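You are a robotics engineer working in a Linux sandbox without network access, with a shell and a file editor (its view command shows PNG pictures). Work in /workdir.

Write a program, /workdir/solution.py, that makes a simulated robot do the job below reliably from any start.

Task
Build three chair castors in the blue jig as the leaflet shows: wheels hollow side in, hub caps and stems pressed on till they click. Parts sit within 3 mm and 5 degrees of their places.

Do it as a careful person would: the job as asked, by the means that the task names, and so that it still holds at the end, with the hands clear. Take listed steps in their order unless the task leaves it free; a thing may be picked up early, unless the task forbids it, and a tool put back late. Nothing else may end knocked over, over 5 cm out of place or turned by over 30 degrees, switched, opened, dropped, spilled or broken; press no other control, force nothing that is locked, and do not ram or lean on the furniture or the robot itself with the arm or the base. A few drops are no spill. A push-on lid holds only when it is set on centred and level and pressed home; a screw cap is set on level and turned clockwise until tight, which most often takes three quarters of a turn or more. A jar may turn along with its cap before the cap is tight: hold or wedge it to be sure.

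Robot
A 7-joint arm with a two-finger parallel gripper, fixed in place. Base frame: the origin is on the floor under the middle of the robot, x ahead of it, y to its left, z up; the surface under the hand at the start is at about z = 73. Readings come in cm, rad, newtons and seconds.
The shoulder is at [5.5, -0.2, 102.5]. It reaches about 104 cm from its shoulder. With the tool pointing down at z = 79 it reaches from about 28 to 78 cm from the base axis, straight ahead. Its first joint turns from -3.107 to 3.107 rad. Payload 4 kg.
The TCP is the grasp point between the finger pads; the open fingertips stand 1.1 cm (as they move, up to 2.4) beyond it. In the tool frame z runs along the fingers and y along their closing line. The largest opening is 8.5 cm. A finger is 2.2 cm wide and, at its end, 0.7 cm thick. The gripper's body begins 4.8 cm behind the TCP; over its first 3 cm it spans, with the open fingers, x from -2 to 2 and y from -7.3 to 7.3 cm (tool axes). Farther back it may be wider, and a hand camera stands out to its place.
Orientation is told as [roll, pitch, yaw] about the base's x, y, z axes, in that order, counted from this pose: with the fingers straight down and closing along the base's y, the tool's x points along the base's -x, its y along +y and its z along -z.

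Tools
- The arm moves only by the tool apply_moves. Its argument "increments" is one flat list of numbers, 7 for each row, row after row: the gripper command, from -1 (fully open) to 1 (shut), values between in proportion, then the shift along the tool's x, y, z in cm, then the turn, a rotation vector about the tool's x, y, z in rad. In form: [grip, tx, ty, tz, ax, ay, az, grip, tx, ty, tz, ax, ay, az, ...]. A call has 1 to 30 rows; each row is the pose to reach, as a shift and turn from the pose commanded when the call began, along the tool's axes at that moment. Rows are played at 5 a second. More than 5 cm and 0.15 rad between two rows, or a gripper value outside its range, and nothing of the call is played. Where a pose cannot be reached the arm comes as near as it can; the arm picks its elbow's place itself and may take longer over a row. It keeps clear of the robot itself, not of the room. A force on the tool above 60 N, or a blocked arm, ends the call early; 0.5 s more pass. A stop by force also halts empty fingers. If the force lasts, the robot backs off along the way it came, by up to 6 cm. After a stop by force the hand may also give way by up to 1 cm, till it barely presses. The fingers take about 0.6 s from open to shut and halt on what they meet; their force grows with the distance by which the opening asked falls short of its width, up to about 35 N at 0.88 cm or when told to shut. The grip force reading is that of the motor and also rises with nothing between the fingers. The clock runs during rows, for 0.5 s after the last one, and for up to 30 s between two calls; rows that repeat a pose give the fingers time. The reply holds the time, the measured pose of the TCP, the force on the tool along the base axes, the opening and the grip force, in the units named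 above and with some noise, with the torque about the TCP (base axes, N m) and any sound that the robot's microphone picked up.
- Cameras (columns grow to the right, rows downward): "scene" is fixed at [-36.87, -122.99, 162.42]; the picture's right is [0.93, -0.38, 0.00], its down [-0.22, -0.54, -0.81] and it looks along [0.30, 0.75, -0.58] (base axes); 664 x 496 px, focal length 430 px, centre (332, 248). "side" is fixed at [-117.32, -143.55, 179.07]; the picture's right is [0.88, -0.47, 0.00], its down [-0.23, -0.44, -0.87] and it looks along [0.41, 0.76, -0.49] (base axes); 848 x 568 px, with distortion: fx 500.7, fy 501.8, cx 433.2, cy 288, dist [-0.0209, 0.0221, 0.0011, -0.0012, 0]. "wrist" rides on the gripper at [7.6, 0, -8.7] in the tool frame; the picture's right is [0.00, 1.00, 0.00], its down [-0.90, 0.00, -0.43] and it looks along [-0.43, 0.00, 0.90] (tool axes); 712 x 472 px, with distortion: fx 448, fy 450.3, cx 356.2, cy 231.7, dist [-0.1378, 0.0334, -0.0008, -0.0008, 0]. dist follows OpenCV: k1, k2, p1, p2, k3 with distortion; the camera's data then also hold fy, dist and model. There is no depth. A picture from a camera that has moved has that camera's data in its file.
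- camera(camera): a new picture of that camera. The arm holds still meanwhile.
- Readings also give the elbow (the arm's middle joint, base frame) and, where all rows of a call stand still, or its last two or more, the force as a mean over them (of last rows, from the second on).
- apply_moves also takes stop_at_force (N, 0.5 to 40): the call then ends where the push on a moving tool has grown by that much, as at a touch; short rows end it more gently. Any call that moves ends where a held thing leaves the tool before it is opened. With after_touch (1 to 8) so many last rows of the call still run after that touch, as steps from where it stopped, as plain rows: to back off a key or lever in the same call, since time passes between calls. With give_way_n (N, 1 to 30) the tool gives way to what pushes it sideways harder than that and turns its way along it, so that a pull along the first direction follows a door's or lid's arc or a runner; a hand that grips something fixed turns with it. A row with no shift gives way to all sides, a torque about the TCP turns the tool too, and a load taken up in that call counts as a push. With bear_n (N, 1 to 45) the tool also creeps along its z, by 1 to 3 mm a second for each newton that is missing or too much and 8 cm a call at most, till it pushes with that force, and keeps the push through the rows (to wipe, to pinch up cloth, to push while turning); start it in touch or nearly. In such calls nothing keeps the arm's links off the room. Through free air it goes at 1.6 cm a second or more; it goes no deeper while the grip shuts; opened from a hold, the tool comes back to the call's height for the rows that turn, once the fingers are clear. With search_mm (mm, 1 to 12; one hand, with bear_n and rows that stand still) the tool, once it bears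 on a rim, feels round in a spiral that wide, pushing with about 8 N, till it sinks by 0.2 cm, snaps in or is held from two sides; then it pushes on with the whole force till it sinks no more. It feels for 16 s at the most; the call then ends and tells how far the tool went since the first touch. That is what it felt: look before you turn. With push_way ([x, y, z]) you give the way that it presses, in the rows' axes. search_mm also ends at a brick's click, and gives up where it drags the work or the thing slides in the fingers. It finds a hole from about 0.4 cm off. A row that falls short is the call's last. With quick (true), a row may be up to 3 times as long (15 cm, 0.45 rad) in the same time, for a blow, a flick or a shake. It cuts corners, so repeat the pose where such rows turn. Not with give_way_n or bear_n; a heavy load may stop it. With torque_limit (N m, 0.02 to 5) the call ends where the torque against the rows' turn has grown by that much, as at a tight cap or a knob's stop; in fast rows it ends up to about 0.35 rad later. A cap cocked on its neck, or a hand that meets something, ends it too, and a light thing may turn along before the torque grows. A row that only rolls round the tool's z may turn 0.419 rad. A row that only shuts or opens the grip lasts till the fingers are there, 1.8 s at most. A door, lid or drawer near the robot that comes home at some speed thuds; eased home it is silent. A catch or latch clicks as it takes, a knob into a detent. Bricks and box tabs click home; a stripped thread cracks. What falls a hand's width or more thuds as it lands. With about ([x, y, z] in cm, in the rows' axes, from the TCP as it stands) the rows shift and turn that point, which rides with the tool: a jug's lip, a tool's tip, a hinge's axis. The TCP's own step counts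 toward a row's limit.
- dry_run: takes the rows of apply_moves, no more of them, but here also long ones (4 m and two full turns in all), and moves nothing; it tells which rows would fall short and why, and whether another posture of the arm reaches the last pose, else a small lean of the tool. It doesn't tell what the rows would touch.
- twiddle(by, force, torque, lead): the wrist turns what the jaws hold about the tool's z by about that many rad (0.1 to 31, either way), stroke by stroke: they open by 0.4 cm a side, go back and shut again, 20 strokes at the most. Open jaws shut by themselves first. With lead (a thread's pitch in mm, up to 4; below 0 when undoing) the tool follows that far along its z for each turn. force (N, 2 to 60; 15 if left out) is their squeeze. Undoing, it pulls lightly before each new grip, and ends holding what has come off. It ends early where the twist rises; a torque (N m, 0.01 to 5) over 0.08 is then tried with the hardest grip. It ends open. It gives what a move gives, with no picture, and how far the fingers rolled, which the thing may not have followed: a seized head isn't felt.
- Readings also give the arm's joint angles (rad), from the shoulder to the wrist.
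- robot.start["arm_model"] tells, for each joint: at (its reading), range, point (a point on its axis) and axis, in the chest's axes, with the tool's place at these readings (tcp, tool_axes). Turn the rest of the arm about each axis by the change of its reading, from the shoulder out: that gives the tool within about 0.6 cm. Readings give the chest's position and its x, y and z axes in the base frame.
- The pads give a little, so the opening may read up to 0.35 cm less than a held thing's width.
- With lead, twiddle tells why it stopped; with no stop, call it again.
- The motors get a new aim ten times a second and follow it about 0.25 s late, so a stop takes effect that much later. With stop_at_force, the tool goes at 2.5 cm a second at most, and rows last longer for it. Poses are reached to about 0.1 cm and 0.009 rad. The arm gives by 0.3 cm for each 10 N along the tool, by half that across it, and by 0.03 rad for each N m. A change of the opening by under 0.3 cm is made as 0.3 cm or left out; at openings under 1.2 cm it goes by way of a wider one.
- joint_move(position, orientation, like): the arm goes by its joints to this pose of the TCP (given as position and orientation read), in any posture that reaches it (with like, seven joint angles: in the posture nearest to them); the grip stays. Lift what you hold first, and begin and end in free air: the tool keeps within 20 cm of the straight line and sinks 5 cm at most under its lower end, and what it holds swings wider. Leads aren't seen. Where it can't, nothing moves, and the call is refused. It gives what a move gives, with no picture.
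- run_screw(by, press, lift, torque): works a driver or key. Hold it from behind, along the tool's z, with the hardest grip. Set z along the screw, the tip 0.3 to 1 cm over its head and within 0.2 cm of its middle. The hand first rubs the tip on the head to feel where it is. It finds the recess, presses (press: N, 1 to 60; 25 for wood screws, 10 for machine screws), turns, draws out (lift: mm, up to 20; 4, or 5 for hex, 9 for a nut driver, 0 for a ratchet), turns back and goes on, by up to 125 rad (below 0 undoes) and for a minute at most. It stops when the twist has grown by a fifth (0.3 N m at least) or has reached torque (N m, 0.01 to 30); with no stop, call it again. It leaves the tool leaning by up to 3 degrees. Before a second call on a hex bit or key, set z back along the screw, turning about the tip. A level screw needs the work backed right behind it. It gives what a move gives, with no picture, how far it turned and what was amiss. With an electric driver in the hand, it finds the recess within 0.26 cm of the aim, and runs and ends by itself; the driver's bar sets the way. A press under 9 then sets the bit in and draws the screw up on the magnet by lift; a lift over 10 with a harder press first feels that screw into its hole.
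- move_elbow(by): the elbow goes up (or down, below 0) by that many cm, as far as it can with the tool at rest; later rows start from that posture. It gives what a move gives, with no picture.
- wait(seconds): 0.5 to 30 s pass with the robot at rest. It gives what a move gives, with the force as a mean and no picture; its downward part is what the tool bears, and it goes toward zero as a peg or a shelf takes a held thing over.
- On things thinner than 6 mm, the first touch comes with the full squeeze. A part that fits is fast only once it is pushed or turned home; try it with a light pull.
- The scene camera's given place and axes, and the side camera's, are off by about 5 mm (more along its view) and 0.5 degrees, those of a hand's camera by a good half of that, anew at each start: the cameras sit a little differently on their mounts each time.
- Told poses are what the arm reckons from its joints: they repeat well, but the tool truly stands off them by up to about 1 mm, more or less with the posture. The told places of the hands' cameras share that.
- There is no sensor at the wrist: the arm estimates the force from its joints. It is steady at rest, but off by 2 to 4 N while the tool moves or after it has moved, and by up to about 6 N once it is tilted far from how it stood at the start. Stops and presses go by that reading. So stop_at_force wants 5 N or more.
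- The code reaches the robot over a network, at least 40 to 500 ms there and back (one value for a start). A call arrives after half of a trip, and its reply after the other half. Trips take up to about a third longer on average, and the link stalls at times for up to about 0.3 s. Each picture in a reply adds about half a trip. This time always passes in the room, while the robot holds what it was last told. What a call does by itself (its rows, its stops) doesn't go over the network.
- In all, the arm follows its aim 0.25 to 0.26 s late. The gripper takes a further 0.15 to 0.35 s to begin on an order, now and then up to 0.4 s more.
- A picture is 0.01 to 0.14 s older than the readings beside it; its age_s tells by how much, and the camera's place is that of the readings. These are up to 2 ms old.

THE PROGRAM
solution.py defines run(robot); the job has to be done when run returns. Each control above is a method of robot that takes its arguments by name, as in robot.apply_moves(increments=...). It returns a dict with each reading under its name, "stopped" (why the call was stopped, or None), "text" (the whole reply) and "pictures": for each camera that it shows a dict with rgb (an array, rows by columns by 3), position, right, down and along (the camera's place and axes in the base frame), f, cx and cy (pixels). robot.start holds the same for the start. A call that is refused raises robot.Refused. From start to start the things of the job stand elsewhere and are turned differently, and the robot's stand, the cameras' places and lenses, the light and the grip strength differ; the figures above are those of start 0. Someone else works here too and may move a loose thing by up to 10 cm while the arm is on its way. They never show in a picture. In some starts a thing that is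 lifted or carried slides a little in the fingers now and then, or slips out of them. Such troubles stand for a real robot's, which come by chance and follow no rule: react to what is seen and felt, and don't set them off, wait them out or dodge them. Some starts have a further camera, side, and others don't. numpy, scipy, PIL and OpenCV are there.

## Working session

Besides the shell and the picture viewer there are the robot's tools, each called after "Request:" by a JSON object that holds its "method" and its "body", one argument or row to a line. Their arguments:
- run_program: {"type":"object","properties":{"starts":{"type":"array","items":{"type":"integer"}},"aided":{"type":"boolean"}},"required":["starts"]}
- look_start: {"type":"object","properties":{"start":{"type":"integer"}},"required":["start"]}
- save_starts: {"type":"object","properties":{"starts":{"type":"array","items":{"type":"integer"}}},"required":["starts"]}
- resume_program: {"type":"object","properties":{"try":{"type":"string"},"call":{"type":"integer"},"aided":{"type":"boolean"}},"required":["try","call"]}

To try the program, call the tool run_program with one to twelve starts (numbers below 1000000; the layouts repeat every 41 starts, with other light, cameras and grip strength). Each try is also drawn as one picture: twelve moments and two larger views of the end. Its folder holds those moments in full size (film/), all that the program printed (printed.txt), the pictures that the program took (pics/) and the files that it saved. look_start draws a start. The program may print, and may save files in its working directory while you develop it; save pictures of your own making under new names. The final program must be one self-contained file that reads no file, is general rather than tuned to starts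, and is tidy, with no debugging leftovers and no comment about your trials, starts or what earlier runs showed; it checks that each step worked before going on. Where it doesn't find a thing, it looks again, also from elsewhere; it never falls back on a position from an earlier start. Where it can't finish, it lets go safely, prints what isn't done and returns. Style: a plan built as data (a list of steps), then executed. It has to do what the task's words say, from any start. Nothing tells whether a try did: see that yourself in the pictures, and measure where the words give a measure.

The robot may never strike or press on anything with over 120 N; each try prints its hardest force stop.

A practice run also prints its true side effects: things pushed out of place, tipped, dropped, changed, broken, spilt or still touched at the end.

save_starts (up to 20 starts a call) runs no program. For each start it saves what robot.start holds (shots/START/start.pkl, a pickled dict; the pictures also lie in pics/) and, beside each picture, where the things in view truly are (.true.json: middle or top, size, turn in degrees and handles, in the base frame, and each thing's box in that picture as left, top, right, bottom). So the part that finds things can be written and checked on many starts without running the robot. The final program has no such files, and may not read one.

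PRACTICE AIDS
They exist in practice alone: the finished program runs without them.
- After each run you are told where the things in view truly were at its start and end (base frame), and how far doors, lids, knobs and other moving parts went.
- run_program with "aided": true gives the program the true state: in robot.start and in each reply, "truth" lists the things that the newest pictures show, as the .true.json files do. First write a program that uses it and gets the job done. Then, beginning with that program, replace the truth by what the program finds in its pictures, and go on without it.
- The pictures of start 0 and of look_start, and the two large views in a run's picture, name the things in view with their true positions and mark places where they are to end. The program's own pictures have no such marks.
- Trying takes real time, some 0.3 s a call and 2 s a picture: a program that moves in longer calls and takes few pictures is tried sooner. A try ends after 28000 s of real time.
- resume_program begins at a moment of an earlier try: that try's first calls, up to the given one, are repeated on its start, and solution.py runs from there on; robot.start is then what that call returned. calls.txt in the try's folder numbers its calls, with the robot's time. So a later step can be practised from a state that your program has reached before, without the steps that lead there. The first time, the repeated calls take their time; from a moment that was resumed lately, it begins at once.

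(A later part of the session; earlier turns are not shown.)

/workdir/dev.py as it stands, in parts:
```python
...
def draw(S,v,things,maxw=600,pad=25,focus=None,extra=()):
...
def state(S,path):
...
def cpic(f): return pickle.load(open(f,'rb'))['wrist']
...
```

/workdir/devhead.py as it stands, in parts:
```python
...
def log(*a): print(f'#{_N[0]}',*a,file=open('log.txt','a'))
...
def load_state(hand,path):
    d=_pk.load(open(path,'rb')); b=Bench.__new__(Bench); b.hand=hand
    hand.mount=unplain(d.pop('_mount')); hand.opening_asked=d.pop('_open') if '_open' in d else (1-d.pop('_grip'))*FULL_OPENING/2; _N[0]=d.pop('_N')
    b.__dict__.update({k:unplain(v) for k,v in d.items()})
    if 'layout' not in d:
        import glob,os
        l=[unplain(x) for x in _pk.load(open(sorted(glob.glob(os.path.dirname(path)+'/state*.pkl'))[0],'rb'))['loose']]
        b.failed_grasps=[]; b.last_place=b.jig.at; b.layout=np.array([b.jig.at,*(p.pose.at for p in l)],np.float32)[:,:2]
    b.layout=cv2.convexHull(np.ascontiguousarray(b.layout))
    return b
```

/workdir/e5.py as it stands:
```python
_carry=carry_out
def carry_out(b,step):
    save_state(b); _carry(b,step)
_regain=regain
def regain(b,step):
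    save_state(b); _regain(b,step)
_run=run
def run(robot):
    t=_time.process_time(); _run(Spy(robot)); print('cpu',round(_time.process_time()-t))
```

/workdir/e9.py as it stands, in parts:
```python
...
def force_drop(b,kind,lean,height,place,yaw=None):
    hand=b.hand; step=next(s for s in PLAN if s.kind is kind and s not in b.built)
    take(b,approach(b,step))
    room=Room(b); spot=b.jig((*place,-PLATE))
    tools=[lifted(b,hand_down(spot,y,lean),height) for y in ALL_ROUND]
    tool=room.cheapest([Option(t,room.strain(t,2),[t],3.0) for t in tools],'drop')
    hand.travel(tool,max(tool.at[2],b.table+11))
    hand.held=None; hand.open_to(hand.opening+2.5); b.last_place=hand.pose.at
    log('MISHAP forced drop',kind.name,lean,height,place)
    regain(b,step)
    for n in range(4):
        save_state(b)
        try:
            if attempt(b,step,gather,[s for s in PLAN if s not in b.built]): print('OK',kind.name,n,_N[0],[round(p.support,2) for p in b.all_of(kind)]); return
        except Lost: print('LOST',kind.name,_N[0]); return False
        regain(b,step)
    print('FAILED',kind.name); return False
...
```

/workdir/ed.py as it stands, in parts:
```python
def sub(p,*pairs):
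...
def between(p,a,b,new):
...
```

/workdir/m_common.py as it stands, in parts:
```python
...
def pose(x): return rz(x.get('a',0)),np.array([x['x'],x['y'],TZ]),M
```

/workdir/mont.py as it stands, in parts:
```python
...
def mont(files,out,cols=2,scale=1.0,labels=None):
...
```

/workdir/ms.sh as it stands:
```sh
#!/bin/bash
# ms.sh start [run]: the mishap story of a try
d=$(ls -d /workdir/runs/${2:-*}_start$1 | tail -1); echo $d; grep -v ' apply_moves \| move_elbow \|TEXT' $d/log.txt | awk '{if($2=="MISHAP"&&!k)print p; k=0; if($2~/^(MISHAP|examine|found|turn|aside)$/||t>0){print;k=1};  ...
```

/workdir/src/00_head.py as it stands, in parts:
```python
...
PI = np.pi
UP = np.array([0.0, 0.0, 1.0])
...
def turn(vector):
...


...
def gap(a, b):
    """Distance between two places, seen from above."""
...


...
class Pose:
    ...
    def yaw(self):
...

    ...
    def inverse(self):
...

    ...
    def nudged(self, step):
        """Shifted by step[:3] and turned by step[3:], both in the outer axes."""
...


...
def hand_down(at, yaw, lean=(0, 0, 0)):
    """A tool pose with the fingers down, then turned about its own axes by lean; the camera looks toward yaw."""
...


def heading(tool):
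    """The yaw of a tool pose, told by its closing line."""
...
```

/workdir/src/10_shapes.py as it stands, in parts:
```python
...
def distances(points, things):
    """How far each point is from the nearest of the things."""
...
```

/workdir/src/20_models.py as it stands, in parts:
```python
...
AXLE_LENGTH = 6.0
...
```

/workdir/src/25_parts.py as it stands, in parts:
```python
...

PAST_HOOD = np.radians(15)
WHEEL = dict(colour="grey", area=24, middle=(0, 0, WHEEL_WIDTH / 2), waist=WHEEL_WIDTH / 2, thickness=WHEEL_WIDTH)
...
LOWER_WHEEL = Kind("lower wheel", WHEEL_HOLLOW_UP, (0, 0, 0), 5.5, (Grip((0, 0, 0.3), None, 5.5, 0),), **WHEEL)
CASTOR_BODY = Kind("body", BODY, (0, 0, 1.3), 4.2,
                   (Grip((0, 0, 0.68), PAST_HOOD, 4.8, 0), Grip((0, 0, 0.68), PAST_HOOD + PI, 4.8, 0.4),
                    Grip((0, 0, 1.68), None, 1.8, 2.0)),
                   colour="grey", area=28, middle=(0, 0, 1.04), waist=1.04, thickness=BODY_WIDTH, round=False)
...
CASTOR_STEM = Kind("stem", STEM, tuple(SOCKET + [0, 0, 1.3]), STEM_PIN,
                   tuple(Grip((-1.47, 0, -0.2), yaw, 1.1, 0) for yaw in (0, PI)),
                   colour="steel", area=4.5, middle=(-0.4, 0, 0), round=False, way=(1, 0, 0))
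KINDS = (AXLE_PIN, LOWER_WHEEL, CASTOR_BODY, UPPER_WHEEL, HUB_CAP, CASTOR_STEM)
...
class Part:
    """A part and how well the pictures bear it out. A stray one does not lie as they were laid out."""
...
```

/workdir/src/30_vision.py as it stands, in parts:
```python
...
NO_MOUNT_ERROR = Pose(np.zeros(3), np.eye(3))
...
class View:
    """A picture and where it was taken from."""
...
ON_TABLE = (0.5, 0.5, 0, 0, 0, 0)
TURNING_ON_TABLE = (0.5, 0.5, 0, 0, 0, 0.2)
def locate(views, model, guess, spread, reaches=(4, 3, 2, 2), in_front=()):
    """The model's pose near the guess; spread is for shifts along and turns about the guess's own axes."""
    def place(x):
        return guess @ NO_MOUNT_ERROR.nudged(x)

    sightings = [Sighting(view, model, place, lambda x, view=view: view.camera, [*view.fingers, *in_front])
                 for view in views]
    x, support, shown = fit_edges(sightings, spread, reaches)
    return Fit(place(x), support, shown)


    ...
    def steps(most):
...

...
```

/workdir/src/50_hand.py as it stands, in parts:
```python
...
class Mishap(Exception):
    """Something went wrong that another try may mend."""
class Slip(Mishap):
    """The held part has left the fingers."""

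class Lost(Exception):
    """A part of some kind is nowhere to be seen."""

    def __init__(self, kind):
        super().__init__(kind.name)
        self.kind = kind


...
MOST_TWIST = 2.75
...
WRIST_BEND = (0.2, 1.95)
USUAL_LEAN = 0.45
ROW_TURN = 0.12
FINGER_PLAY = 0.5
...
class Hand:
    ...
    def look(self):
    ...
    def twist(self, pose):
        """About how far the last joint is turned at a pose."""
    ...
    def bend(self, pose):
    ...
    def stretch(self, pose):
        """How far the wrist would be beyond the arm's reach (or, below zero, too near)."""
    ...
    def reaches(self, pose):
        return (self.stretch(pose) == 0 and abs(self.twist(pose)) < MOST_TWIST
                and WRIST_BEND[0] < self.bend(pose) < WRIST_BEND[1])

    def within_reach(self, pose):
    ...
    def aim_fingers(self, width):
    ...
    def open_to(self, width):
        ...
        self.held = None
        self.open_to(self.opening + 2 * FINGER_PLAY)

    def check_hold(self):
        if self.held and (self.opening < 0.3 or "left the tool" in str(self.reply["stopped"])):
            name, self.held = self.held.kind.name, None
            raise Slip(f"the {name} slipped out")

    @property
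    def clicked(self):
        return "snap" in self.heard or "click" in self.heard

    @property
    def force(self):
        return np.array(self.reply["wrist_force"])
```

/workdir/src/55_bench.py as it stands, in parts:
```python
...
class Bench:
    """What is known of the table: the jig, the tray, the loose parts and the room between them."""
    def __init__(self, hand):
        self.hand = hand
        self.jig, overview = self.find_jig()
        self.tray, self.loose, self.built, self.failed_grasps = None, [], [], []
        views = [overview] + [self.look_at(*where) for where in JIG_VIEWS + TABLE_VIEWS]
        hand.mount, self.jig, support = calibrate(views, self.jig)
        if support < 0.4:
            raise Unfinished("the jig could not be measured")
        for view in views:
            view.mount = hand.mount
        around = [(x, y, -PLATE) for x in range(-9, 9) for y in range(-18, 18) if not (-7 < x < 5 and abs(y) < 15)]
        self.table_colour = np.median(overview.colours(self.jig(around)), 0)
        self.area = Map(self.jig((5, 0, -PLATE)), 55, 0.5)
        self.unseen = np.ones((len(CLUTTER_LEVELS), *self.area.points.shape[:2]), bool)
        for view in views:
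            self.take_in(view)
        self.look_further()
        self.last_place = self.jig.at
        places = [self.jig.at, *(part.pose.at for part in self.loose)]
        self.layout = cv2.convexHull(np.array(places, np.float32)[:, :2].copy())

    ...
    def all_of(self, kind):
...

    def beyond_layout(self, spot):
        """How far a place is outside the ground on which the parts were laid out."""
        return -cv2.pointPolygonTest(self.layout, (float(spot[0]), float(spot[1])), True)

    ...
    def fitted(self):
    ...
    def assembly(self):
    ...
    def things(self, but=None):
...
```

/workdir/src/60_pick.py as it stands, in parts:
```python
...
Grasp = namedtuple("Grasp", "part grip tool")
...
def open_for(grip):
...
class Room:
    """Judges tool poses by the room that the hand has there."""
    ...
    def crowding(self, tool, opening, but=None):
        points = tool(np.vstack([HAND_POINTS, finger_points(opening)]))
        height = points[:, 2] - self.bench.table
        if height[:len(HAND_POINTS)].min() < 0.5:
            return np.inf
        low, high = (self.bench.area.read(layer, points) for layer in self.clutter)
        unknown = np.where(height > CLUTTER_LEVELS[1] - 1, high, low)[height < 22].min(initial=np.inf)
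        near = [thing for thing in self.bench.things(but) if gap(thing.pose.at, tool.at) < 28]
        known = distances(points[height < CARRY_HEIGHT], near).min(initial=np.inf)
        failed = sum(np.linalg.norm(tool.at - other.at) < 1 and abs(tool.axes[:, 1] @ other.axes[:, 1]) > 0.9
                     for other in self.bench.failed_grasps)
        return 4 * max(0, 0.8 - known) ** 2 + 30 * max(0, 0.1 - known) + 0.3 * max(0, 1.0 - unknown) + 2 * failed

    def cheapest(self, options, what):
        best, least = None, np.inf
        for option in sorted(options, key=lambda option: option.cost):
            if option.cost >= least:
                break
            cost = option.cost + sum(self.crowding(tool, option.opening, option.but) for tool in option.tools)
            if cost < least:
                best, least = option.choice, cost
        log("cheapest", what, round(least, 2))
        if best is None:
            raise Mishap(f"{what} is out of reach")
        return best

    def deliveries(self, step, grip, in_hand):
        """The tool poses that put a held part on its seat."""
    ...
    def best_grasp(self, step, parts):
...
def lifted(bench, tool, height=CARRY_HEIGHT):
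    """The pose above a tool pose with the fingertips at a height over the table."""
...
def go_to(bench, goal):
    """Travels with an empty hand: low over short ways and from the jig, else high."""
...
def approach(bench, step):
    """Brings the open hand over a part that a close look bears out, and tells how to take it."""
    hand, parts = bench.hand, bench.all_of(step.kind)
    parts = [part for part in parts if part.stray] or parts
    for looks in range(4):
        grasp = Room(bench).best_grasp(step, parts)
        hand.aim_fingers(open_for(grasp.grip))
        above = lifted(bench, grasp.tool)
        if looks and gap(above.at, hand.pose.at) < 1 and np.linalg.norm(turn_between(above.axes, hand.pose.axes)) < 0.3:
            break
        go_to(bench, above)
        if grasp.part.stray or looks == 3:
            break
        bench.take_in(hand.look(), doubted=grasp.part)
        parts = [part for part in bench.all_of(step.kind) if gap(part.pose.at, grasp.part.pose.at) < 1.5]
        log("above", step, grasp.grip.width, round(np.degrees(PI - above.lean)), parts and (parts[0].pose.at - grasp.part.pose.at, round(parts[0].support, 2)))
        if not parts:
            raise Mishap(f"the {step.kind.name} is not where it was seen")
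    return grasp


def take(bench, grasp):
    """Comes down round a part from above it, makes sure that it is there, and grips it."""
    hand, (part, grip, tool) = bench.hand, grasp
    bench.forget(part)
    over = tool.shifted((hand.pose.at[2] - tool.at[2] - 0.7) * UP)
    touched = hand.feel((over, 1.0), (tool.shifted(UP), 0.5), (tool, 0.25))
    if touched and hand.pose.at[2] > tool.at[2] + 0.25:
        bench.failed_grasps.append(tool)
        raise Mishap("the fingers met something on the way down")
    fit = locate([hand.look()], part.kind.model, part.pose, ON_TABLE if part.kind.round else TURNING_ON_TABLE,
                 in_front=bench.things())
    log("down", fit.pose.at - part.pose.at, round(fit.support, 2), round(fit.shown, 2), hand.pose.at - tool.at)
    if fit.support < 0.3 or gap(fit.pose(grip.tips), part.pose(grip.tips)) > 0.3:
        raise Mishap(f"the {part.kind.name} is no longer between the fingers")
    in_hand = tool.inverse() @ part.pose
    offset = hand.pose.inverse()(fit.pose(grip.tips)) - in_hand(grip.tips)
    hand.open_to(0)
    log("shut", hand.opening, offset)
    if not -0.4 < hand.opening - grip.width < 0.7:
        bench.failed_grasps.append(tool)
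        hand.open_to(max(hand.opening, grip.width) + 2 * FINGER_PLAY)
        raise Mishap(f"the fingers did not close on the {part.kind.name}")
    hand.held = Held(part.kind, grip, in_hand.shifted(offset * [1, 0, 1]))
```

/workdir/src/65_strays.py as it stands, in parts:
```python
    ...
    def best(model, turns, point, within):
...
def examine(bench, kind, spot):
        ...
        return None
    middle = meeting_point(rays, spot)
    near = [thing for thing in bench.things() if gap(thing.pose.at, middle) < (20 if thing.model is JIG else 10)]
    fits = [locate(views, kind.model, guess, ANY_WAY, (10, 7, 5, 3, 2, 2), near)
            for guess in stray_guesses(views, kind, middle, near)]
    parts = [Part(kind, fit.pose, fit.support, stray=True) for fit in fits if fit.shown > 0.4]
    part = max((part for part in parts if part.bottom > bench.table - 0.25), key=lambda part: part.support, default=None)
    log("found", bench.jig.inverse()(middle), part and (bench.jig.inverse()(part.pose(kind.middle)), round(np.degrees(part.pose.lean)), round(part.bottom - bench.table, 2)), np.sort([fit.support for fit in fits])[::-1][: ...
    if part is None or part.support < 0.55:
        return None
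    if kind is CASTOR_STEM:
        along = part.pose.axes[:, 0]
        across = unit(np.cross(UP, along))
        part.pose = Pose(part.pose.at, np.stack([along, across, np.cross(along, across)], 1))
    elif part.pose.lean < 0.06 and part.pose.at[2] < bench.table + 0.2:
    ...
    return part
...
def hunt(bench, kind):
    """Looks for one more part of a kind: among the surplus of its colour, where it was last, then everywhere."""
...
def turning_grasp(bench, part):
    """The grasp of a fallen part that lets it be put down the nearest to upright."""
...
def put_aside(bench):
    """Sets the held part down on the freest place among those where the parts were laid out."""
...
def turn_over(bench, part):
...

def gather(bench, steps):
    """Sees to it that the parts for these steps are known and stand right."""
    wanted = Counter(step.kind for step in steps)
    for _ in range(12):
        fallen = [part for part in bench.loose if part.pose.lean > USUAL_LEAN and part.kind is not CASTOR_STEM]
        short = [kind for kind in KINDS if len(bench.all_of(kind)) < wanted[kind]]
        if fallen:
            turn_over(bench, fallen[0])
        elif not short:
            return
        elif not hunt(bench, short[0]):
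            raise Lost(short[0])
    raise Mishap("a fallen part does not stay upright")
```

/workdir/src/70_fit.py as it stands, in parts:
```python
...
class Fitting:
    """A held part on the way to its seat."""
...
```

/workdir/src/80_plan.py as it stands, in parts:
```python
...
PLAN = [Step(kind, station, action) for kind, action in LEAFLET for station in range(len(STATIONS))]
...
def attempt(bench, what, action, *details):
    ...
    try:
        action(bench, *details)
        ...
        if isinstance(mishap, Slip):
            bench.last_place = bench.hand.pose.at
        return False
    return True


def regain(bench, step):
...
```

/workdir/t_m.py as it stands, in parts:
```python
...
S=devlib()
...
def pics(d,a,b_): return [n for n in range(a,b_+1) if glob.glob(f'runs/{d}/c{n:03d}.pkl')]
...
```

```bash
cd /workdir && grep -E '^#(165|166|167|184|185|202|203|204) ' runs/020_start2/log.txt | cut -c1-220; cat > t_sh.py <<'E'
from t_m import *
ims=[];lab=[]
for a in sys.argv[3:]:
    d,r=a.split(':'); lo,hi=map(int,(r+'-'+r).split('-')[:2])
    for n in pics(d,lo,hi):
        im=cpic(f'runs/{d}/c{n:03d}.pkl')['rgb']; ims.append((255*np.clip(im[...,::-1]/230.,0,1)**.7).astype(np.uint8)); lab.append(f'{d}:{n}')
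mont.mont(ims,'v/a.png',int(sys.argv[1]),float(sys.argv[2]),labels=lab)
E
python t_sh.py 3 0.7 020_start8:96-107 020_start8:158-171
```

```text
#165 examine axle [14.545  9.157 -0.2  ] 3
#165 found [14.407  9.26   0.215] (array([14.409,  9.245,  0.015]), 98, np.float64(-0.01)) [0.814 0.808 0.805 0.8   0.799 0.533]
#165 cheapest the fallen axle 11.52
#165 turn 0.8 15
#166 apply_moves t=431.3 {} p=[42.22, -64.94, 85.44] o=[-0.002, 0.262, 2.38] f=[-0.9, 1.0, -0.3] w=1.81 g=0.0 q=[-1.1, 1.0, -0.0, 0.8, -0.1, 1.1, 0.4]  
#167 apply_moves t=436.2 {'stop_at_force': 7.0} p=[42.31, -65.03, 76.65] o=[0.002, 0.265, 2.382] f=[-0.2, 1.1, 0.6] w=1.81 g=0.0 q=[-1.1, 1.1, -0.0, 0.9, -0.1, 0.9, 0.4] stopped in row 21: the force on the tool chan {'st
#167 MISHAP the fingers met something on the way down
#184 apply_moves t=480.6 {} p=[42.28, -64.96, 85.41] o=[-0.001, 0.262, 2.384] f=[0.1, 0.6, -0.8] w=1.85 g=0.1 q=[-1.1, 1.0, 0.0, 0.8, -0.1, 1.1, 0.4]  
#185 apply_moves t=485.9 {'stop_at_force': 7.0} p=[42.3, -65.02, 76.6] o=[0.004, 0.269, 2.386] f=[-1.5, 2.0, -0.3] w=1.85 g=0.0 q=[-1.1, 1.1, 0.0, 0.9, -0.1, 0.9, 0.4] stopped in row 22: the force on the tool chan {'stop
#185 MISHAP the fingers met something on the way down
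#202 apply_moves t=534.8 {'stop_at_force': 7.0} p=[42.29, -64.92, 75.79] o=[0.003, 0.256, 2.386] f=[-0.8, 0.5, 0.5] w=1.78 g=0.0 q=[-1.1, 1.2, 0.0, 0.9, -0.1, 0.9, 0.4]  
#203 apply_moves t=535.7 {'stop_at_force': 7.0} p=[42.2, -64.98, 75.9] o=[-0.002, 0.269, 2.386] f=[-1.1, 0.4, 0.8] w=1.78 g=0.1 q=[-1.1, 1.2, 0.0, 0.9, -0.1, 0.9, 0.4]  
#204 down [-0.015 -0.014 -0.006] 0.92 0.81 [ 0.01  -0.01   0.142]
```

View /workdir/v/a.png

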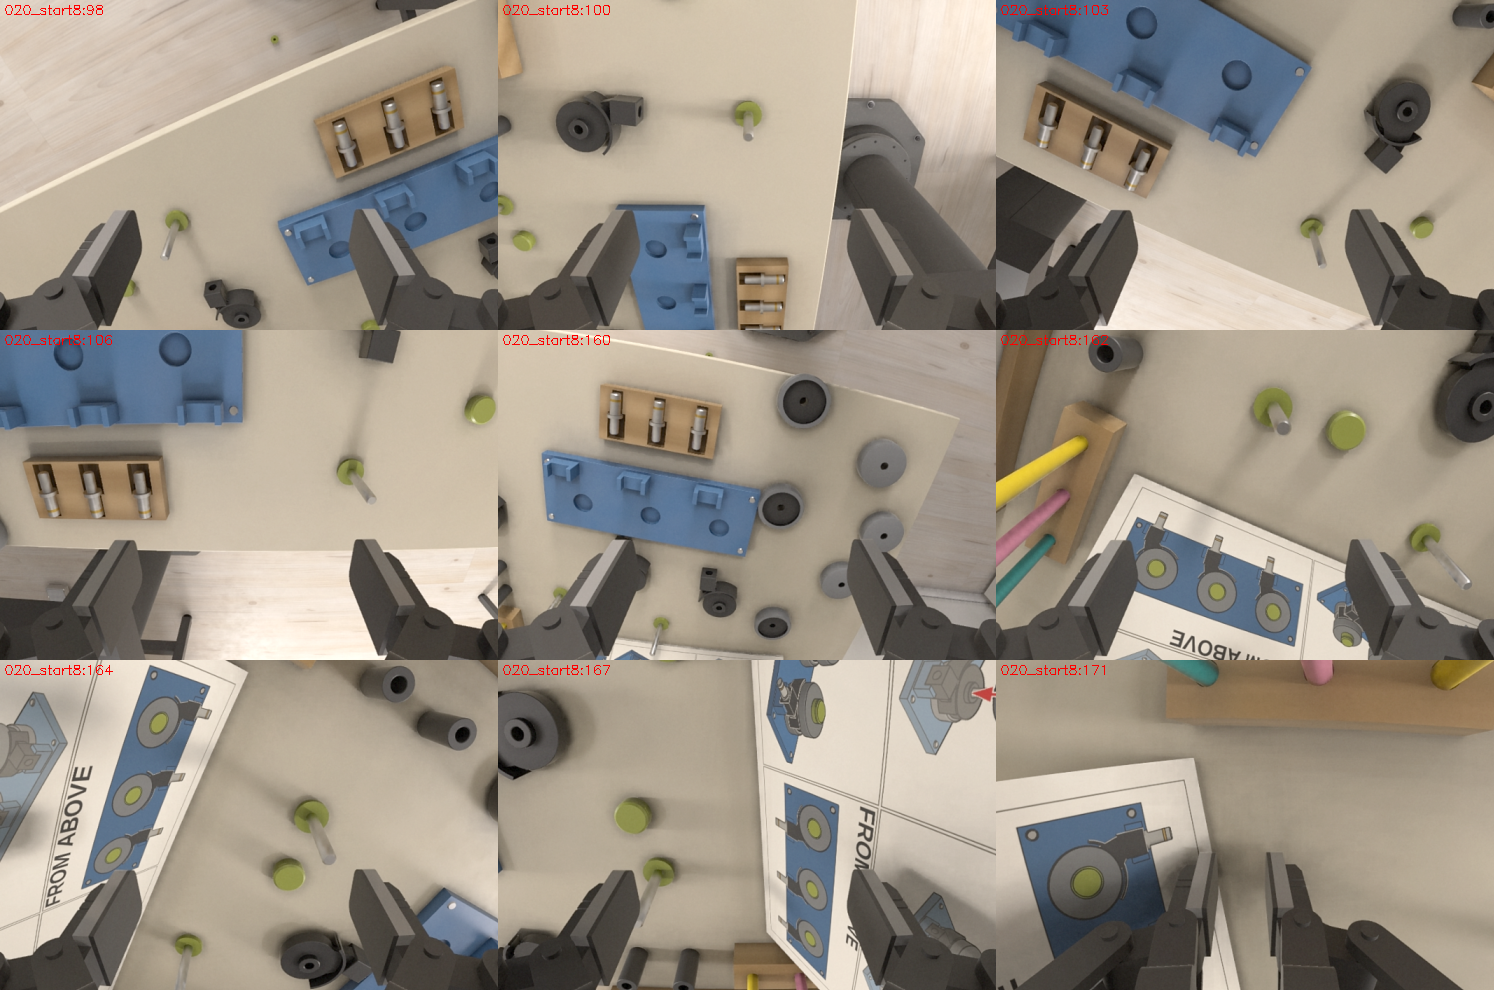

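```bash
cd /workdir && grep -E -A1 '^#(167|185) app' runs/020_start2/log.txt | cut -c150-700; python t_sh.py 3 0.7 020_start2:160-165 020_start2:204; grep -h 'stop_at_force.*stopped in' runs/017_*/log.txt | wc -l;  grep -h 'stop_at_force' runs/017_*/log.txt | wc -l
```

```text
0.9, -0.1, 0.9, 0.4] stopped in row 21: the force on the tool chan {'stopped in row 21': "the force on the tool changed by as much as was asked; the commanded pose now lies on the row's line, as far along as the tool got"}
tool got

9, -0.1, 0.9, 0.4] stopped in row 22: the force on the tool chan {'stopped in row 22': "the force on the tool changed by as much as was asked; the commanded pose now lies on the row's line, as far along as the tool got"}
tool got
24
277
```

View /workdir/v/a.png

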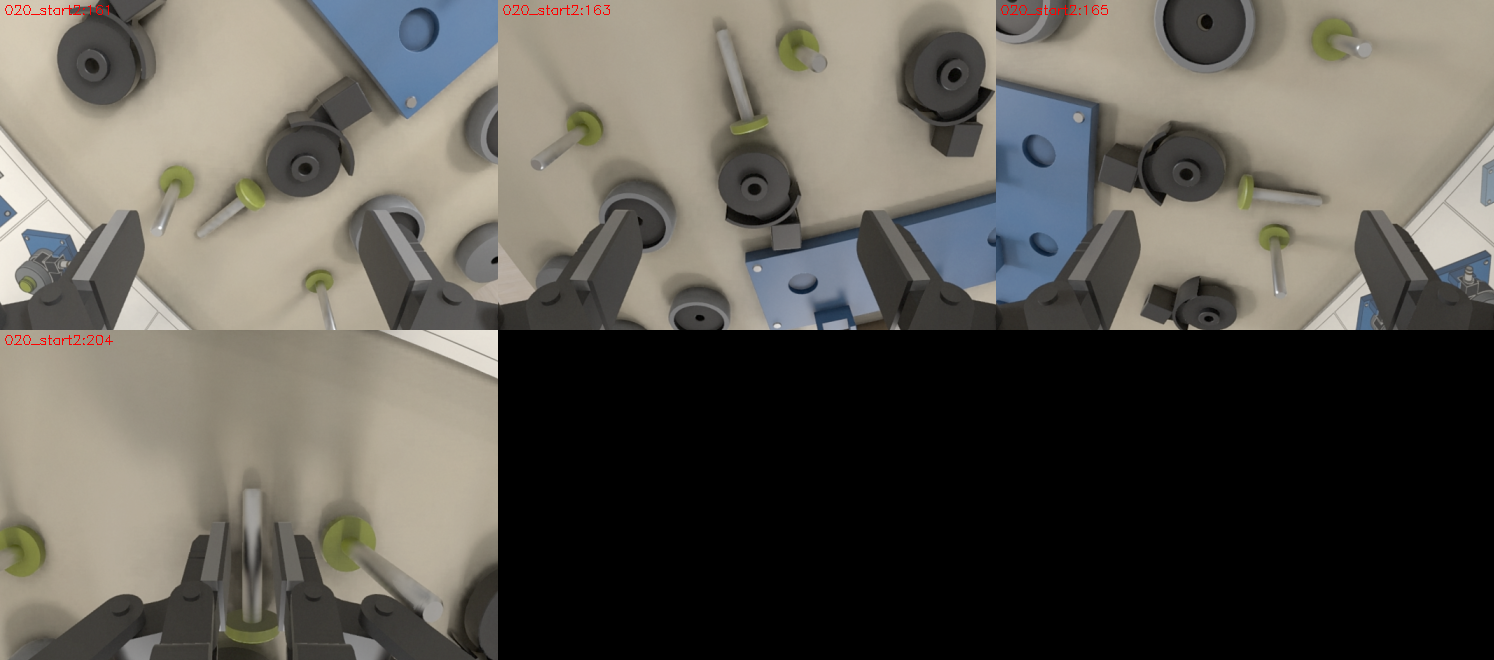

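```bash
cd /workdir && python - <<'E'
from ed import *
sub('src/30_vision.py',
('''    """The model's pose near the guess; spread is for shifts along and turns about the guess's own axes."""
    def place(x):
        return guess @ NO_MOUNT_ERROR.nudged(x)
''','''    """The model's pose near the guess; spread is for shifts along and turns about level axes with the guess's yaw."""
    level = Pose.level(guess.at, guess.yaw)
    tilt = level.inverse() @ guess

    def place(x):
        return level @ tilt.nudged(x)
'''))
sub('src/25_parts.py',
("""    @property
    def bottom(self):""","""    @property
    def fallen(self):
        \"\"\"Whether it has to be set upright before it can be fitted.\"\"\"
        return self.pose.lean > USUAL_LEAN and self.kind is not CASTOR_STEM

    @property
    def bottom(self):"""),
("PAST_HOOD = ","USUAL_LEAN = 0.45\nPAST_HOOD = "))
sub('src/50_hand.py',("USUAL_LEAN = 0.45\n",""))
sub('src/55_bench.py',("""    def beyond_layout(""","""    def ready(self, kind):
        return [part for part in self.all_of(kind) if not part.fallen]

    def beyond_layout("""))
sub('src/60_pick.py',("bench.hand, bench.all_of(step.kind)\n","bench.hand, bench.ready(step.kind)\n"),
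("[part for part in bench.all_of(step.kind) if gap(","[part for part in bench.ready(step.kind) if gap("),
("""    fit = locate([hand.look()], part.kind.model, part.pose, ON_TABLE if part.kind.round else TURNING_ON_TABLE,
                 in_front=bench.things())
""","""    spread = ON_TABLE if part.kind.round and not part.fallen else TURNING_ON_TABLE
    fit = locate([hand.look()], part.kind.model, part.pose, spread, in_front=bench.things())
"""))
p='src/65_strays.py'
sub(p,("part is None or part.support < 0.55","part is None or part.support < 0.85 - 0.1 * len(rays)"))
between(p,'def gather(',None,'''def gather(bench, steps):
    """Sees to it that the parts for these steps are known, that one stands ready, and that none lies on the jig."""
    wanted, kind = Counter(step.kind for step in steps), steps[0].kind
    for _ in range(12):
        short = [other for other in KINDS if len(bench.all_of(other)) < wanted[other]]
        fallen = [part for part in bench.loose if part.fallen and (
            part.kind is kind and not bench.ready(kind)
            or distances(part.pose([part.kind.middle]), bench.assembly())[0] < AXLE_LENGTH / 2)]
        if short:
            if not hunt(bench, short[0]):
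                raise Lost(short[0])
        elif fallen:
            turn_over(bench, fallen[0])
        else:
            return
    raise Mishap("a fallen part does not stay upright")
''')
sub('e9.py',("    take(b,approach(b,step))\n","""    if lean=='flip':
        part=max(b.ready(kind),key=lambda p:-b.beyond_layout(p.pose.at)); real=part.pose
        take(b,Room(b).best_grasp(step,[part]) if False else approach(b,step)); put_aside(b); hunt(b,kind); part=b.loose[-1]
        flip=lambda p:S_flip(p,kind)
        for n in range(3):
            fake=Part(kind,flip(part.pose),1,True); b.loose[-1]=fake
            g=turning_grasp(b,fake); b.loose[-1]=part
            grip=g.grip._replace(tips=part.pose.inverse()(fake.pose(g.grip.tips))); hand.aim_fingers(open_for(grip)); go_to(b,lifted(b,g.tool,10)); take(b,Grasp(part,grip,g.tool))
            hand.held=hand.held._replace(pose=flip(hand.held.pose)); put_aside(b); hunt(b,kind); part=b.loose[-1]
            if part.pose.lean>2.8: break
        log('MISHAP forced flip',kind.name,round(np.degrees(part.pose.lean)))
    else: drop(b,step,kind,lean,height,place)
    b.loose=[p for p in b.loose]; todo=lambda:[step]+[s for s in PLAN if s not in b.built and s!=step]
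    global _ready
    Bench.ready=lambda self,k:[] if any(p.fallen for p in self.all_of(k)) else _ready(self,k)
    try: return recover(b,step,kind,todo)
    finally: Bench.ready=_ready
_ready=Bench.ready
def S_flip(p,kind): return p@Pose(np.array(kind.middle),turn(PI*turn(PAST_HOOD*UP)[:,1]))@Pose(-np.array(kind.middle),np.eye(3))
def drop(b,step,kind,lean,height,place):
    hand=b.hand; take(b,approach(b,step))
"""),
("    regain(b,step)\n    for n in range(4):","    regain(b,step)\ndef recover(b,step,kind,todo):\n    for n in range(4):"),
("gather,[s for s in PLAN if s not in b.built])","gather,todo())"))
E
cat > d1.py <<'E'
DROPS=[(LOWER_WHEEL,'flip',5,None),(CASTOR_STEM,(0,.1,0),8,None),(CASTOR_BODY,'flip',7,None)]
E
python build.py devhead.py d1.py e9.py
```

```text
1953 lines
```

Request:
{"method": "run_program", "body": {
  "starts": [2,8]
}}

```text
start 2: the program crashed; ended at 588 s after 223 calls; force stops 0; side effects: castor body2 is still touched; picture: runs/021_start2/film.png
truly, at the start (base frame, cm): 
truly, at the end (base frame, cm): 
setup the lower wheel is no longer between the fingers
OK stem 0 119 [0.94, 0.9, 0.75]
At the body of castor 1: the hand did not get there (the arm fell behind).
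At the body of castor 1: the hand did not get there (None).
At the body of castor 1: the hand did not get there (None).
At the body of castor 1: the hand did not get there (None).
Traceback (most recent call last):
  File "solution.py", line 1951, in run
    if force_drop(b,kind,lean,height,place or free_place(b)) is False: break
       ~~~~~~~~~~^^^^^^^^^^^^^^^^^^^^^^^^^^^^^^^^^^^^^^^^^^^
  File "solution.py", line 1921, in force_drop
    try: return recover(b,step,kind,todo)
                ~~~~~~~^^^^^^^^^^^^^^^^^^
  File "solution.py", line 1940, in recover
    regain(b,step)
    ~~~~~~^^^^^^^^
  File "solution.py", line 1802, in regain
    raise Unfinished("the hand cannot be freed")
<run_path>.Unfinished: the hand cannot be freed

start 8: the program ran to its end; ended at 706 s after 264 calls; force stops 0; side effects: none; picture: runs/021_start8/film.png
truly, at the start (base frame, cm): 
truly, at the end (base frame, cm): 
OK lower wheel 0 164 [0.91, 0.87, 0.81]
OK stem 0 189 [0.88, 0.94, 0.76]
OK body 0 264 [0.93, 0.9, 0.82]
cpu 75
```

```bash
cd /workdir && ./ms.sh 2; ./ms.sh 8
```

```text
/workdir/runs/021_start2
#32 aside [-3.395 18.384 1.144] 0 0
#51 examine lower wheel [-3.341 18.386 -.2 ] 3
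#51 found [-3.303 18.454 .09 ] (([-3.29 , 18.467, -.314]), 1, (-.01)) [.861 .858 .857 .857 .856 .856]
#57 aside [-.998 19.796 2.086] 50 85
#78 examine lower wheel [-.487 20.008 -.2 ] 3
#78 found [ .244 18.667 2.537] (([-.105, 18.574, 1.531]), 90, (.01)) [.713 .703 .629 .618 .6 .591]
#90 cheapest drop .16
#92 MISHAP forced drop stem (0, .1, 0) 8 ((9.0), (3.0))
#106 examine lower wheel [-1.225 20.512 -.2 ] 2
#106 found [-.011 18.863 1.71 ] (([-.131, 18.566, 1.568]), 90, (.05)) [.745 .744 .742 .742 .741 .739]
#119 examine stem [ 8.019 4.054 -.2 ] 3
#119 found [ 7.772 3.917 -.254] (([ 7.838, 3.784, -.415]), 7, (.0)) [.751 .745 .741 .738 .738 .738]
#124 aside [ -6.341 -21.196 1.602] 0 0
#144 examine body [ -5.279 -21.247 -.2 ] 3
#144 found [ -4.894 -21.295 .131] (([ -6.326, -21.161, -.13 ]), 0, (.01)) [.792 .791 .789 .634]
#148 aside [-10.609 -25.46 1.229] 0 180
#165 examine body [-10.488 -26.481 -.2 ] 3
#165 found [-10.653 -26.664 .279] (([-10.525, -25.413, -.136]), 1, (-.05)) [.831 .831 .831 .83 ]
#169 aside [ -8.71 -17.898 2.083] 48 77
#188 examine body [-10.384 -18.816 -.2 ] 3
#188 found [-10.595 -18.775 .366] (([-11.719, -19.567, .192]), 172, (-.03)) [.809 .808 .806 .806]
#188 MISHAP forced flip body 172
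#188 turn 4.8 45
#191 down [-.048 .013 . ] .65 .82 [-.062 .082 -.022]
#192 shut 5.44 [ .013 -.086 -.03 ]
#192 aside [ -8.778 -17.892 2.055] 50 87
#211 examine body [ -4.885 -16.956 -.2 ] 1
#211 found [ -7.735 -18.583 .578] (([ -7.854, -16.452, 1.046]), 90, (-.14)) [.794 .792 .791 .584]
#211 turn 2.08 0
#214 down [ .017 -.001 . ] .75 .63 [ .11 .001 -.02 ]
#215 shut 2.11 [ .003 .089 -.02 ]
#215 aside [-10.183 -23.891 2.195] 50 40
#217 MISHAP the hand did not get there (the arm fell behind)
#218 aside [-10.183 -23.891 2.195] 50 40
#219 MISHAP the hand did not get there (None)
#220 aside [-10.183 -23.891 2.195] 50 40
#221 MISHAP the hand did not get there (None)
#222 aside [-10.183 -23.891 2.195] 50 40
#223 MISHAP the hand did not get there (None)
/workdir/runs/021_start8
#32 aside [-.049 18.967 1.144] 0 0
#54 examine lower wheel [-.08 18.902 -.2 ] 3
#54 found [-.018 19.093 .093] (([ .015, 19.082, -.295]), 1, (.0)) [.848 .847 .845 .84 .534 .492]
#59 aside [-.78 20.246 2.105] 48 77
#78 examine lower wheel [ .584 19.663 -.2 ] 3
#78 found [ .471 18.259 2.262] (([ .6 , 18.206, 1.598]), 90, (.07)) [.702 .695 .695 .694 .693 .693]
#84 aside [ -9.155 -20.58 .766] 55 5
#105 examine lower wheel [ -9.65 -20.813 -.2 ] 3
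#105 found [ -9.77 -20.816 -.181] (([-10.408, -20.93 , -.37 ]), 180, (-.06)) [.829 .829 .828 .826 .825 .825]
#105 MISHAP forced flip lower wheel 180
#105 turn 5.5 45
#109 down [-.032 -.006 . ] .87 1.0 [-.164 .039 -.101]
#110 shut 5.45 [ .035 -.124 -.116]
#110 aside [ 5.955 18.38 2.28 ] 50 85
#135 examine lower wheel [ 5.043 17.826 -.2 ] 3
#135 found [ 5.752 16.695 2.231] (([ 5.771, 16.675, 1.593]), 92, (.05)) [.622 .621 .621 .618 .618 .617]
#135 turn 5.5 45
#140 down [.014 .123 . ] .69 1.0 [.006 .236 .03 ]
#141 shut 5.47 [ .11 -.009 -.059]
#141 aside [-1.595 18.2 .865] 47 0
#164 examine lower wheel [-1.673 18.804 -.2 ] 3
#164 found [-1.763 18.845 .089] (([-1.738, 18.843, -.3 ]), 1, (-.02)) [.808 .807 .807 .802 .801 .501]
#172 cheapest drop .15
#174 MISHAP forced drop stem (0, .1, 0) 8 ((6.0), (17.0))
#189 examine stem [ 3.568 17.253 -.2 ] 3
#189 found [ 3.013 17.365 -.41 ] (([ 3.48 , 17.239, -.402]), 7, (.01)) [.76 .758 .756 .754 .75 .749]
#195 aside [ 4.059 -22.974 1.591] 0 0
#215 examine body [ 4.513 -23.866 -.2 ] 3
#215 found [ 4.409 -24.307 .212] (([ 4.164, -23.05 , -.122]), 0, (.0)) [.815 .814 .813 .626]
#220 aside [ 5.359 -22.208 2.02 ] 48 77
#238 examine body [ 4.716 -22.381 -.2 ] 3
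#238 found [ 4.614 -22.635 .205] (([ 3.577, -23.521, -.133]), 180, (.02)) [.76 .76 .759 .57 ]
#238 MISHAP forced flip body 180
#238 turn 4.8 45
#243 down [-.075 -.087 . ] .59 1.0 [-.142 -.034 -.017]
#244 shut 5.4 [-.01 .083 -.014]
#244 aside [ 6.785 -19.726 1.969] 55 80
#264 examine body [ 7.416 -18.51 -.2 ] 3
#264 found [ 7.488 -18.408 .222] (([ 6.835, -19.643, -.129]), 0, (.01)) [.823 .821 .819 .817]
```

```bash
cd /workdir && grep -E '^#(8[0-9]|21[3-9]) ' runs/021_start2/log.txt | grep -v TEXT | cut -c1-330 | sed -E 's/ +/ /g'
```

```text
#80 apply_moves t=206.7 {} p=[36.1, -46.83, 84.33] o=[-0.007, -0.22, 1.064] f=[-1.9, -0.3, 2.2] w=6.51 g=0.1 q=[-1.1, 0.9, 0.0, 1.2, -0.2, 1.2, -0.9] 
#81 apply_moves t=208.5 {} p=[35.93, -46.8, 84.27] o=[0.003, -0.787, 1.051] f=[-3.7, -1.4, 0.1] w=6.51 g=0.1 q=[-1.3, 1.2, -0.1, 0.7, -0.4, 1.8, -0.8] 
#82 apply_moves t=212.8 {'stop_at_force': 7.0} p=[36.09, -46.85, 76.6] o=[0.004, -0.789, 1.06] f=[-4.0, -2.4, 1.5] w=6.51 g=0.0 q=[-1.3, 1.3, -0.1, 0.7, -0.4, 1.7, -0.7] 
#83 down [0.016 0.011 0. ] 0.27 1.0 [0.119 0.083 0.013]
#84 apply_moves t=216.1 {} p=[36.08, -46.82, 87.02] o=[0.001, -0.787, 1.061] f=[-3.0, -2.7, 0.2] w=6.51 g=0.0 q=[-1.3, 1.2, -0.1, 0.7, -0.5, 1.8, -0.8] 
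#84 cheapest the stem 4.35
#85 apply_moves t=221.6 {} p=[17.49, -46.99, 94.38] o=[0.0, -0.002, 2.349] f=[-1.4, -0.8, -0.3] w=2.15 g=0.1 q=[-1.5, 0.5, -0.2, 1.5, 0.1, 1.1, 0.4] 
#86 apply_moves t=223.5 {} p=[17.46, -47.13, 83.44] o=[0.002, -0.002, 2.356] f=[-0.1, 0.6, 0.5] w=2.15 g=0.2 q=[-1.4, 0.7, -0.2, 1.7, 0.2, 0.8, 0.4] 
#87 above stem of castor 1 1.1 0 (array([-0.028, -0.012, 0. ]), 0.7)
#87 cheapest the stem 4.35
#88 apply_moves t=228.1 {'stop_at_force': 7.0} p=[17.37, -47.01, 76.91] o=[0.004, 0.0, 2.332] f=[-2.1, 0.0, 1.4] w=2.15 g=0.0 q=[-1.4, 0.8, -0.2, 1.7, 0.2, 0.7, 0.4] 
#89 down [-0.028 -0.008 0. ] 0.79 0.89 [-0.005 0.029 0.04 ]
#213 apply_moves t=567.6 {'stop_at_force': 7.0} p=[6.31, -65.47, 77.35] o=[0.002, -0.002, 1.559] f=[-1.2, 0.4, 1.4] w=3.03 g=0.1 q=[-1.5, 1.1, 0.2, 0.9, -0.2, 1.1, 0.1] 
#214 down [ 0.017 -0.001 0. ] 0.75 0.63 [ 0.11 0.001 -0.02 ]
#215 apply_moves t=569.5 {} p=[6.28, -65.43, 77.37] o=[-0.004, -0.005, 1.559] f=[-0.9, -0.7, 0.7] w=2.11 g=32.5 q=[-1.5, 1.1, 0.2, 0.9, -0.2, 1.1, 0.1] 
#215 shut 2.11 [ 0.003 0.089 -0.02 ]
#215 cheapest a free place 3.94
#215 aside [-10.183 -23.891 2.195] 50 40
#216 apply_moves t=574.8 {} p=[2.73, -67.34, 86.41] o=[0.0, -0.004, -2.836] f=[-0.8, 0.3, -0.5] w=2.11 g=32.7 q=[-1.7, 1.1, -0.1, 0.7, 0.1, 1.4, 1.9] 
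#217 apply_moves t=579.5 {} p=[-0.08, -68.59, 86.41] o=[0.002, 0.002, -1.398] f=[-0.9, -0.5, -0.3] w=2.11 g=32.9 q=[-1.9, 1.4, -1.7, 0.6, 1.6, 1.8, 3.1] {'out of reach, approached as far as the arm can': 'row 15 (row 15: joint 7 at its end (1 is at the shoulder); short by 0.3 cm and 0.14 rad)'}
#217 MISHAP the hand did not get there (the arm fell behind)
#218 apply_moves t=581.2 {} p=[-0.11, -68.58, 87.08] o=[0.002, 0.002, -1.398] f=[-1.1, 0.4, 0.2] w=2.11 g=32.8 q=[-1.9, 1.4, -1.8, 0.5, 1.6, 1.8, 3.1] 
#218 cheapest a free place 3.8
#218 aside [-10.183 -23.891 2.195] 50 40
#219 apply_moves t=583.2 {} p=[0.02, -68.52, 87.04] o=[0.0, 0.002, -1.398] f=[-2.3, 0.5, -0.2] w=2.11 g=32.5 q=[-1.9, 1.4, -1.8, 0.5, 1.6, 1.8, 3.1] {'out of reach, approached as far as the arm can': 'row 2 (row 2: joint 7 at its end (1 is at the shoulder); short by 0.3 cm and 0.087 rad)'}
#219 MISHAP the hand did not get there (None)
```

```bash
cd /workdir && cat > t_v.py <<'E'
from t_m import *
d='021_start2'; import os
b=state(S,sorted(glob.glob(f'runs/{d}/state*.pkl'))[0])
p=[p for p in b.loose if p.pose.lean>1][0]; ims=[]
for n,w in ((83,6.5),(78,8.5)):
    v=S.View(cpic(f'runs/{d}/c{n:03d}.pkl'),b.hand.mount,w); f=S.locate([v],p.kind.model,p.pose,S.TURNING_ON_TABLE); print(f.support,f.pose.at-p.pose.at)
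    ims.append(draw(S,v,[(p.kind.model,f.pose)],maxw=700,pad=30))
mont.mont(ims,'v/a.png',2,1)
E
python t_v.py
```

```text
Traceback (most recent call last):
  File "/workdir/t_v.py", line 4, in <module>
    p=[p for p in b.loose if p.pose.lean>1][0]; ims=[]
      ~~~~~~~~~~~~~~~~~~~~~~~~~~~~~~~~~~~~~^^^
IndexError: list index out of range
```

View /workdir/v/a.png

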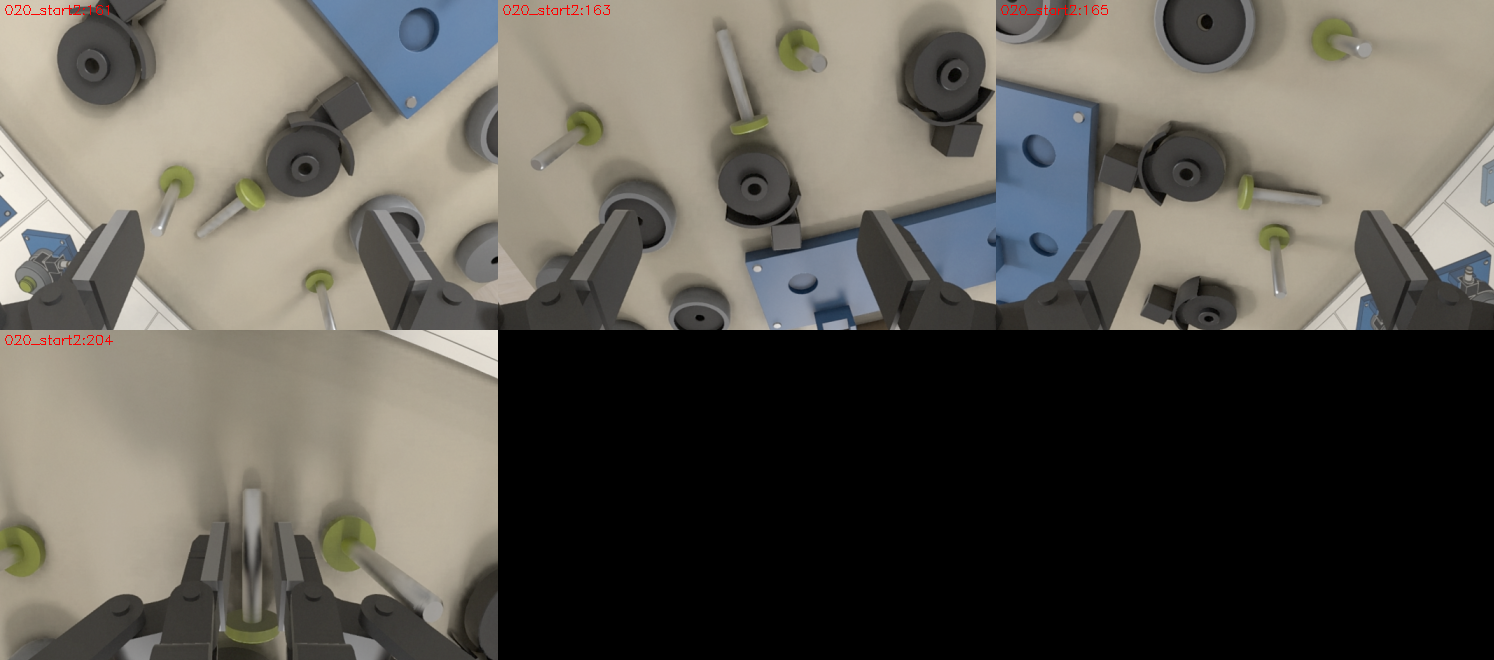

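```bash
cd /workdir && sed -i "s#state\*.pkl'))\[0\])#state*.pkl'))[1])#" t_v.py && python t_v.py
```

```text
0.3753722310066223 [ 0.015 -0.142  0.   ]
0.7662190198898315 [ 0.059 -0.021  0.   ]
```

View /workdir/v/a.png

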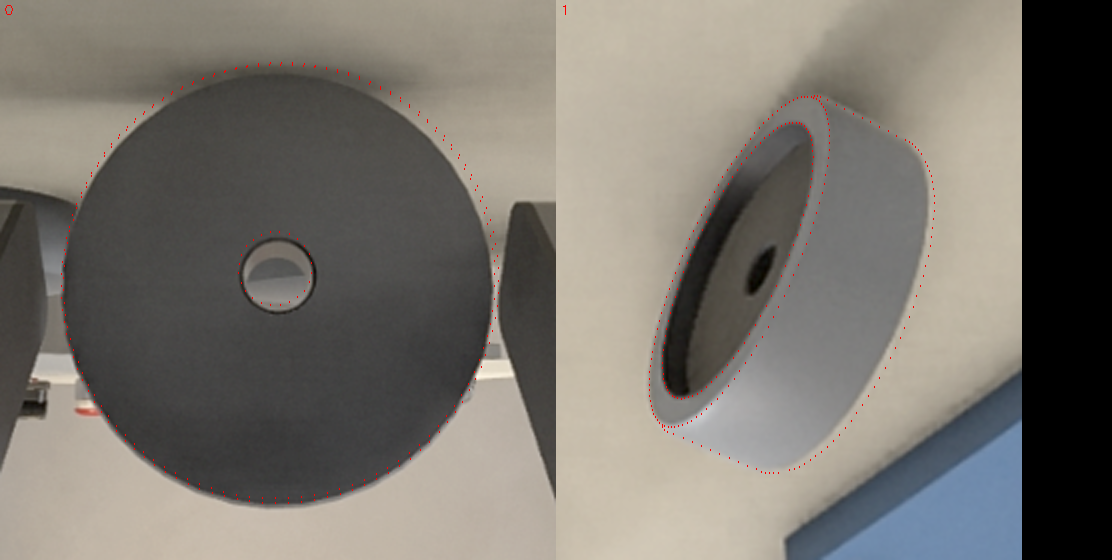

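```bash
cd /workdir && python - <<'E'
from ed import *
sub('src/50_hand.py',
("""        return (self.stretch(pose) == 0 and abs(self.twist(pose)) < MOST_TWIST
                and WRIST_BEND[0] < self.bend(pose) < WRIST_BEND[1])
""","""        \"\"\"Whether the arm can take up a pose, coming from one with the fingers down.\"\"\"
        twists = np.array([self.twist(pose), self.twist(hand_down(pose.at, heading(pose)))])
        return (self.stretch(pose) == 0 and np.abs(twists).max() < MOST_TWIST and np.ptp(twists) < PI / 2
                and WRIST_BEND[0] < self.bend(pose) < WRIST_BEND[1])
"""))
sub('src/55_bench.py',("self.tray, self.loose, self.built, self.failed_grasps = None, [], [], []","self.tray, self.loose, self.built, self.chosen, self.failed = None, [], [], [], []"))
sub('src/60_pick.py',
("for other in self.bench.failed_grasps)","for other in self.bench.failed)"),
("best, least = option.choice, cost","best, least = option, cost"),
("""        return best

""","""        self.bench.chosen = best.tools[:1]
        return best.choice

"""),
("""        bench.failed_grasps.append(tool)
        raise Mishap("the fingers met""","""        raise Mishap("the fingers met"""),
("""        bench.failed_grasps.append(tool)
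        hand.open_to(max""","""        hand.open_to(max"""),
("""    spread = ON_TABLE if part.kind.round and not part.fallen else TURNING_ON_TABLE
    fit = locate([hand.look()], part.kind.model, part.pose, spread, in_front=bench.things())
""","""    spread = (0.3, 0.3, 0.08, 0.02, 0.02, 0.1) if part.stray else ON_TABLE if part.kind.round else TURNING_ON_TABLE
    fit = locate([hand.look()], part.kind.model, part.pose, spread, (6, 4, 3, 2, 2), bench.things())
"""),
("""        raise Mishap(f"the {part.kind.name} is no longer""","""        raise Gone(f"the {part.kind.name} is no longer"""),
("""raise Mishap(f"the {step.kind.name} is not where""","""raise Gone(f"the {step.kind.name} is not where"""))
sub('src/50_hand.py',('''class Lost(''','''class Gone(Mishap):
    """A loose part is not where it was."""


class Lost('''))
sub('src/80_plan.py',("""            bench.last_place = bench.hand.pose.at
""","""            bench.last_place = bench.hand.pose.at
        elif not isinstance(mishap, Gone):
            bench.failed += bench.chosen
"""))
sub('src/65_strays.py',("part.support < 0.85 - 0.1 * len(rays)","part.support < (0.55 if len(rays) > 1 else 0.7)"))
sub('devhead.py',("    b.layout=cv2.convexHull","    b.__dict__.setdefault('failed',[]); b.chosen=[]\n    b.layout=cv2.convexHull"))
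E
cat > e10.py <<'E'
# full plan with slips injected along the carry: SLIPS maps the number of a carry to the share of its way
_bring=Fitting.bring; _COUNT=[0]
def bring(self):
    hand=self.hand; key=(self.kind.name,self.step.station)
    if key not in SLIPS: return _bring(self)
    share=SLIPS.pop(key); _play=hand.play
    def play(poses,**o):
        hand.play=_play
        n=max(3,int(share*len(poses))); _play(poses[:n-1],**o)
        hand.aim_fingers(hand.opening+1.5); held=hand.held; hand.held=None; _play(poses[n-1:n+2]); 
        log('forced slip',key,self.bench.jig.inverse()(hand.pose.at))
        raise Slip('forced slip')
    hand.play=play; _bring(self)
Fitting.bring=bring
_run0=run
def run(robot):
    global SLIPS
    rng=np.random.default_rng(int(abs(sum(robot.start['joint angles']))*1000)+SEED)
    SLIPS={(k.name,int(rng.integers(3))):float(rng.uniform(.25,.95)) for k in KINDS}
    _run0(robot)
E
echo "SEED=0" > d1.py; python build.py devhead.py d1.py e10.py e5.py
```

```text
1941 lines
```

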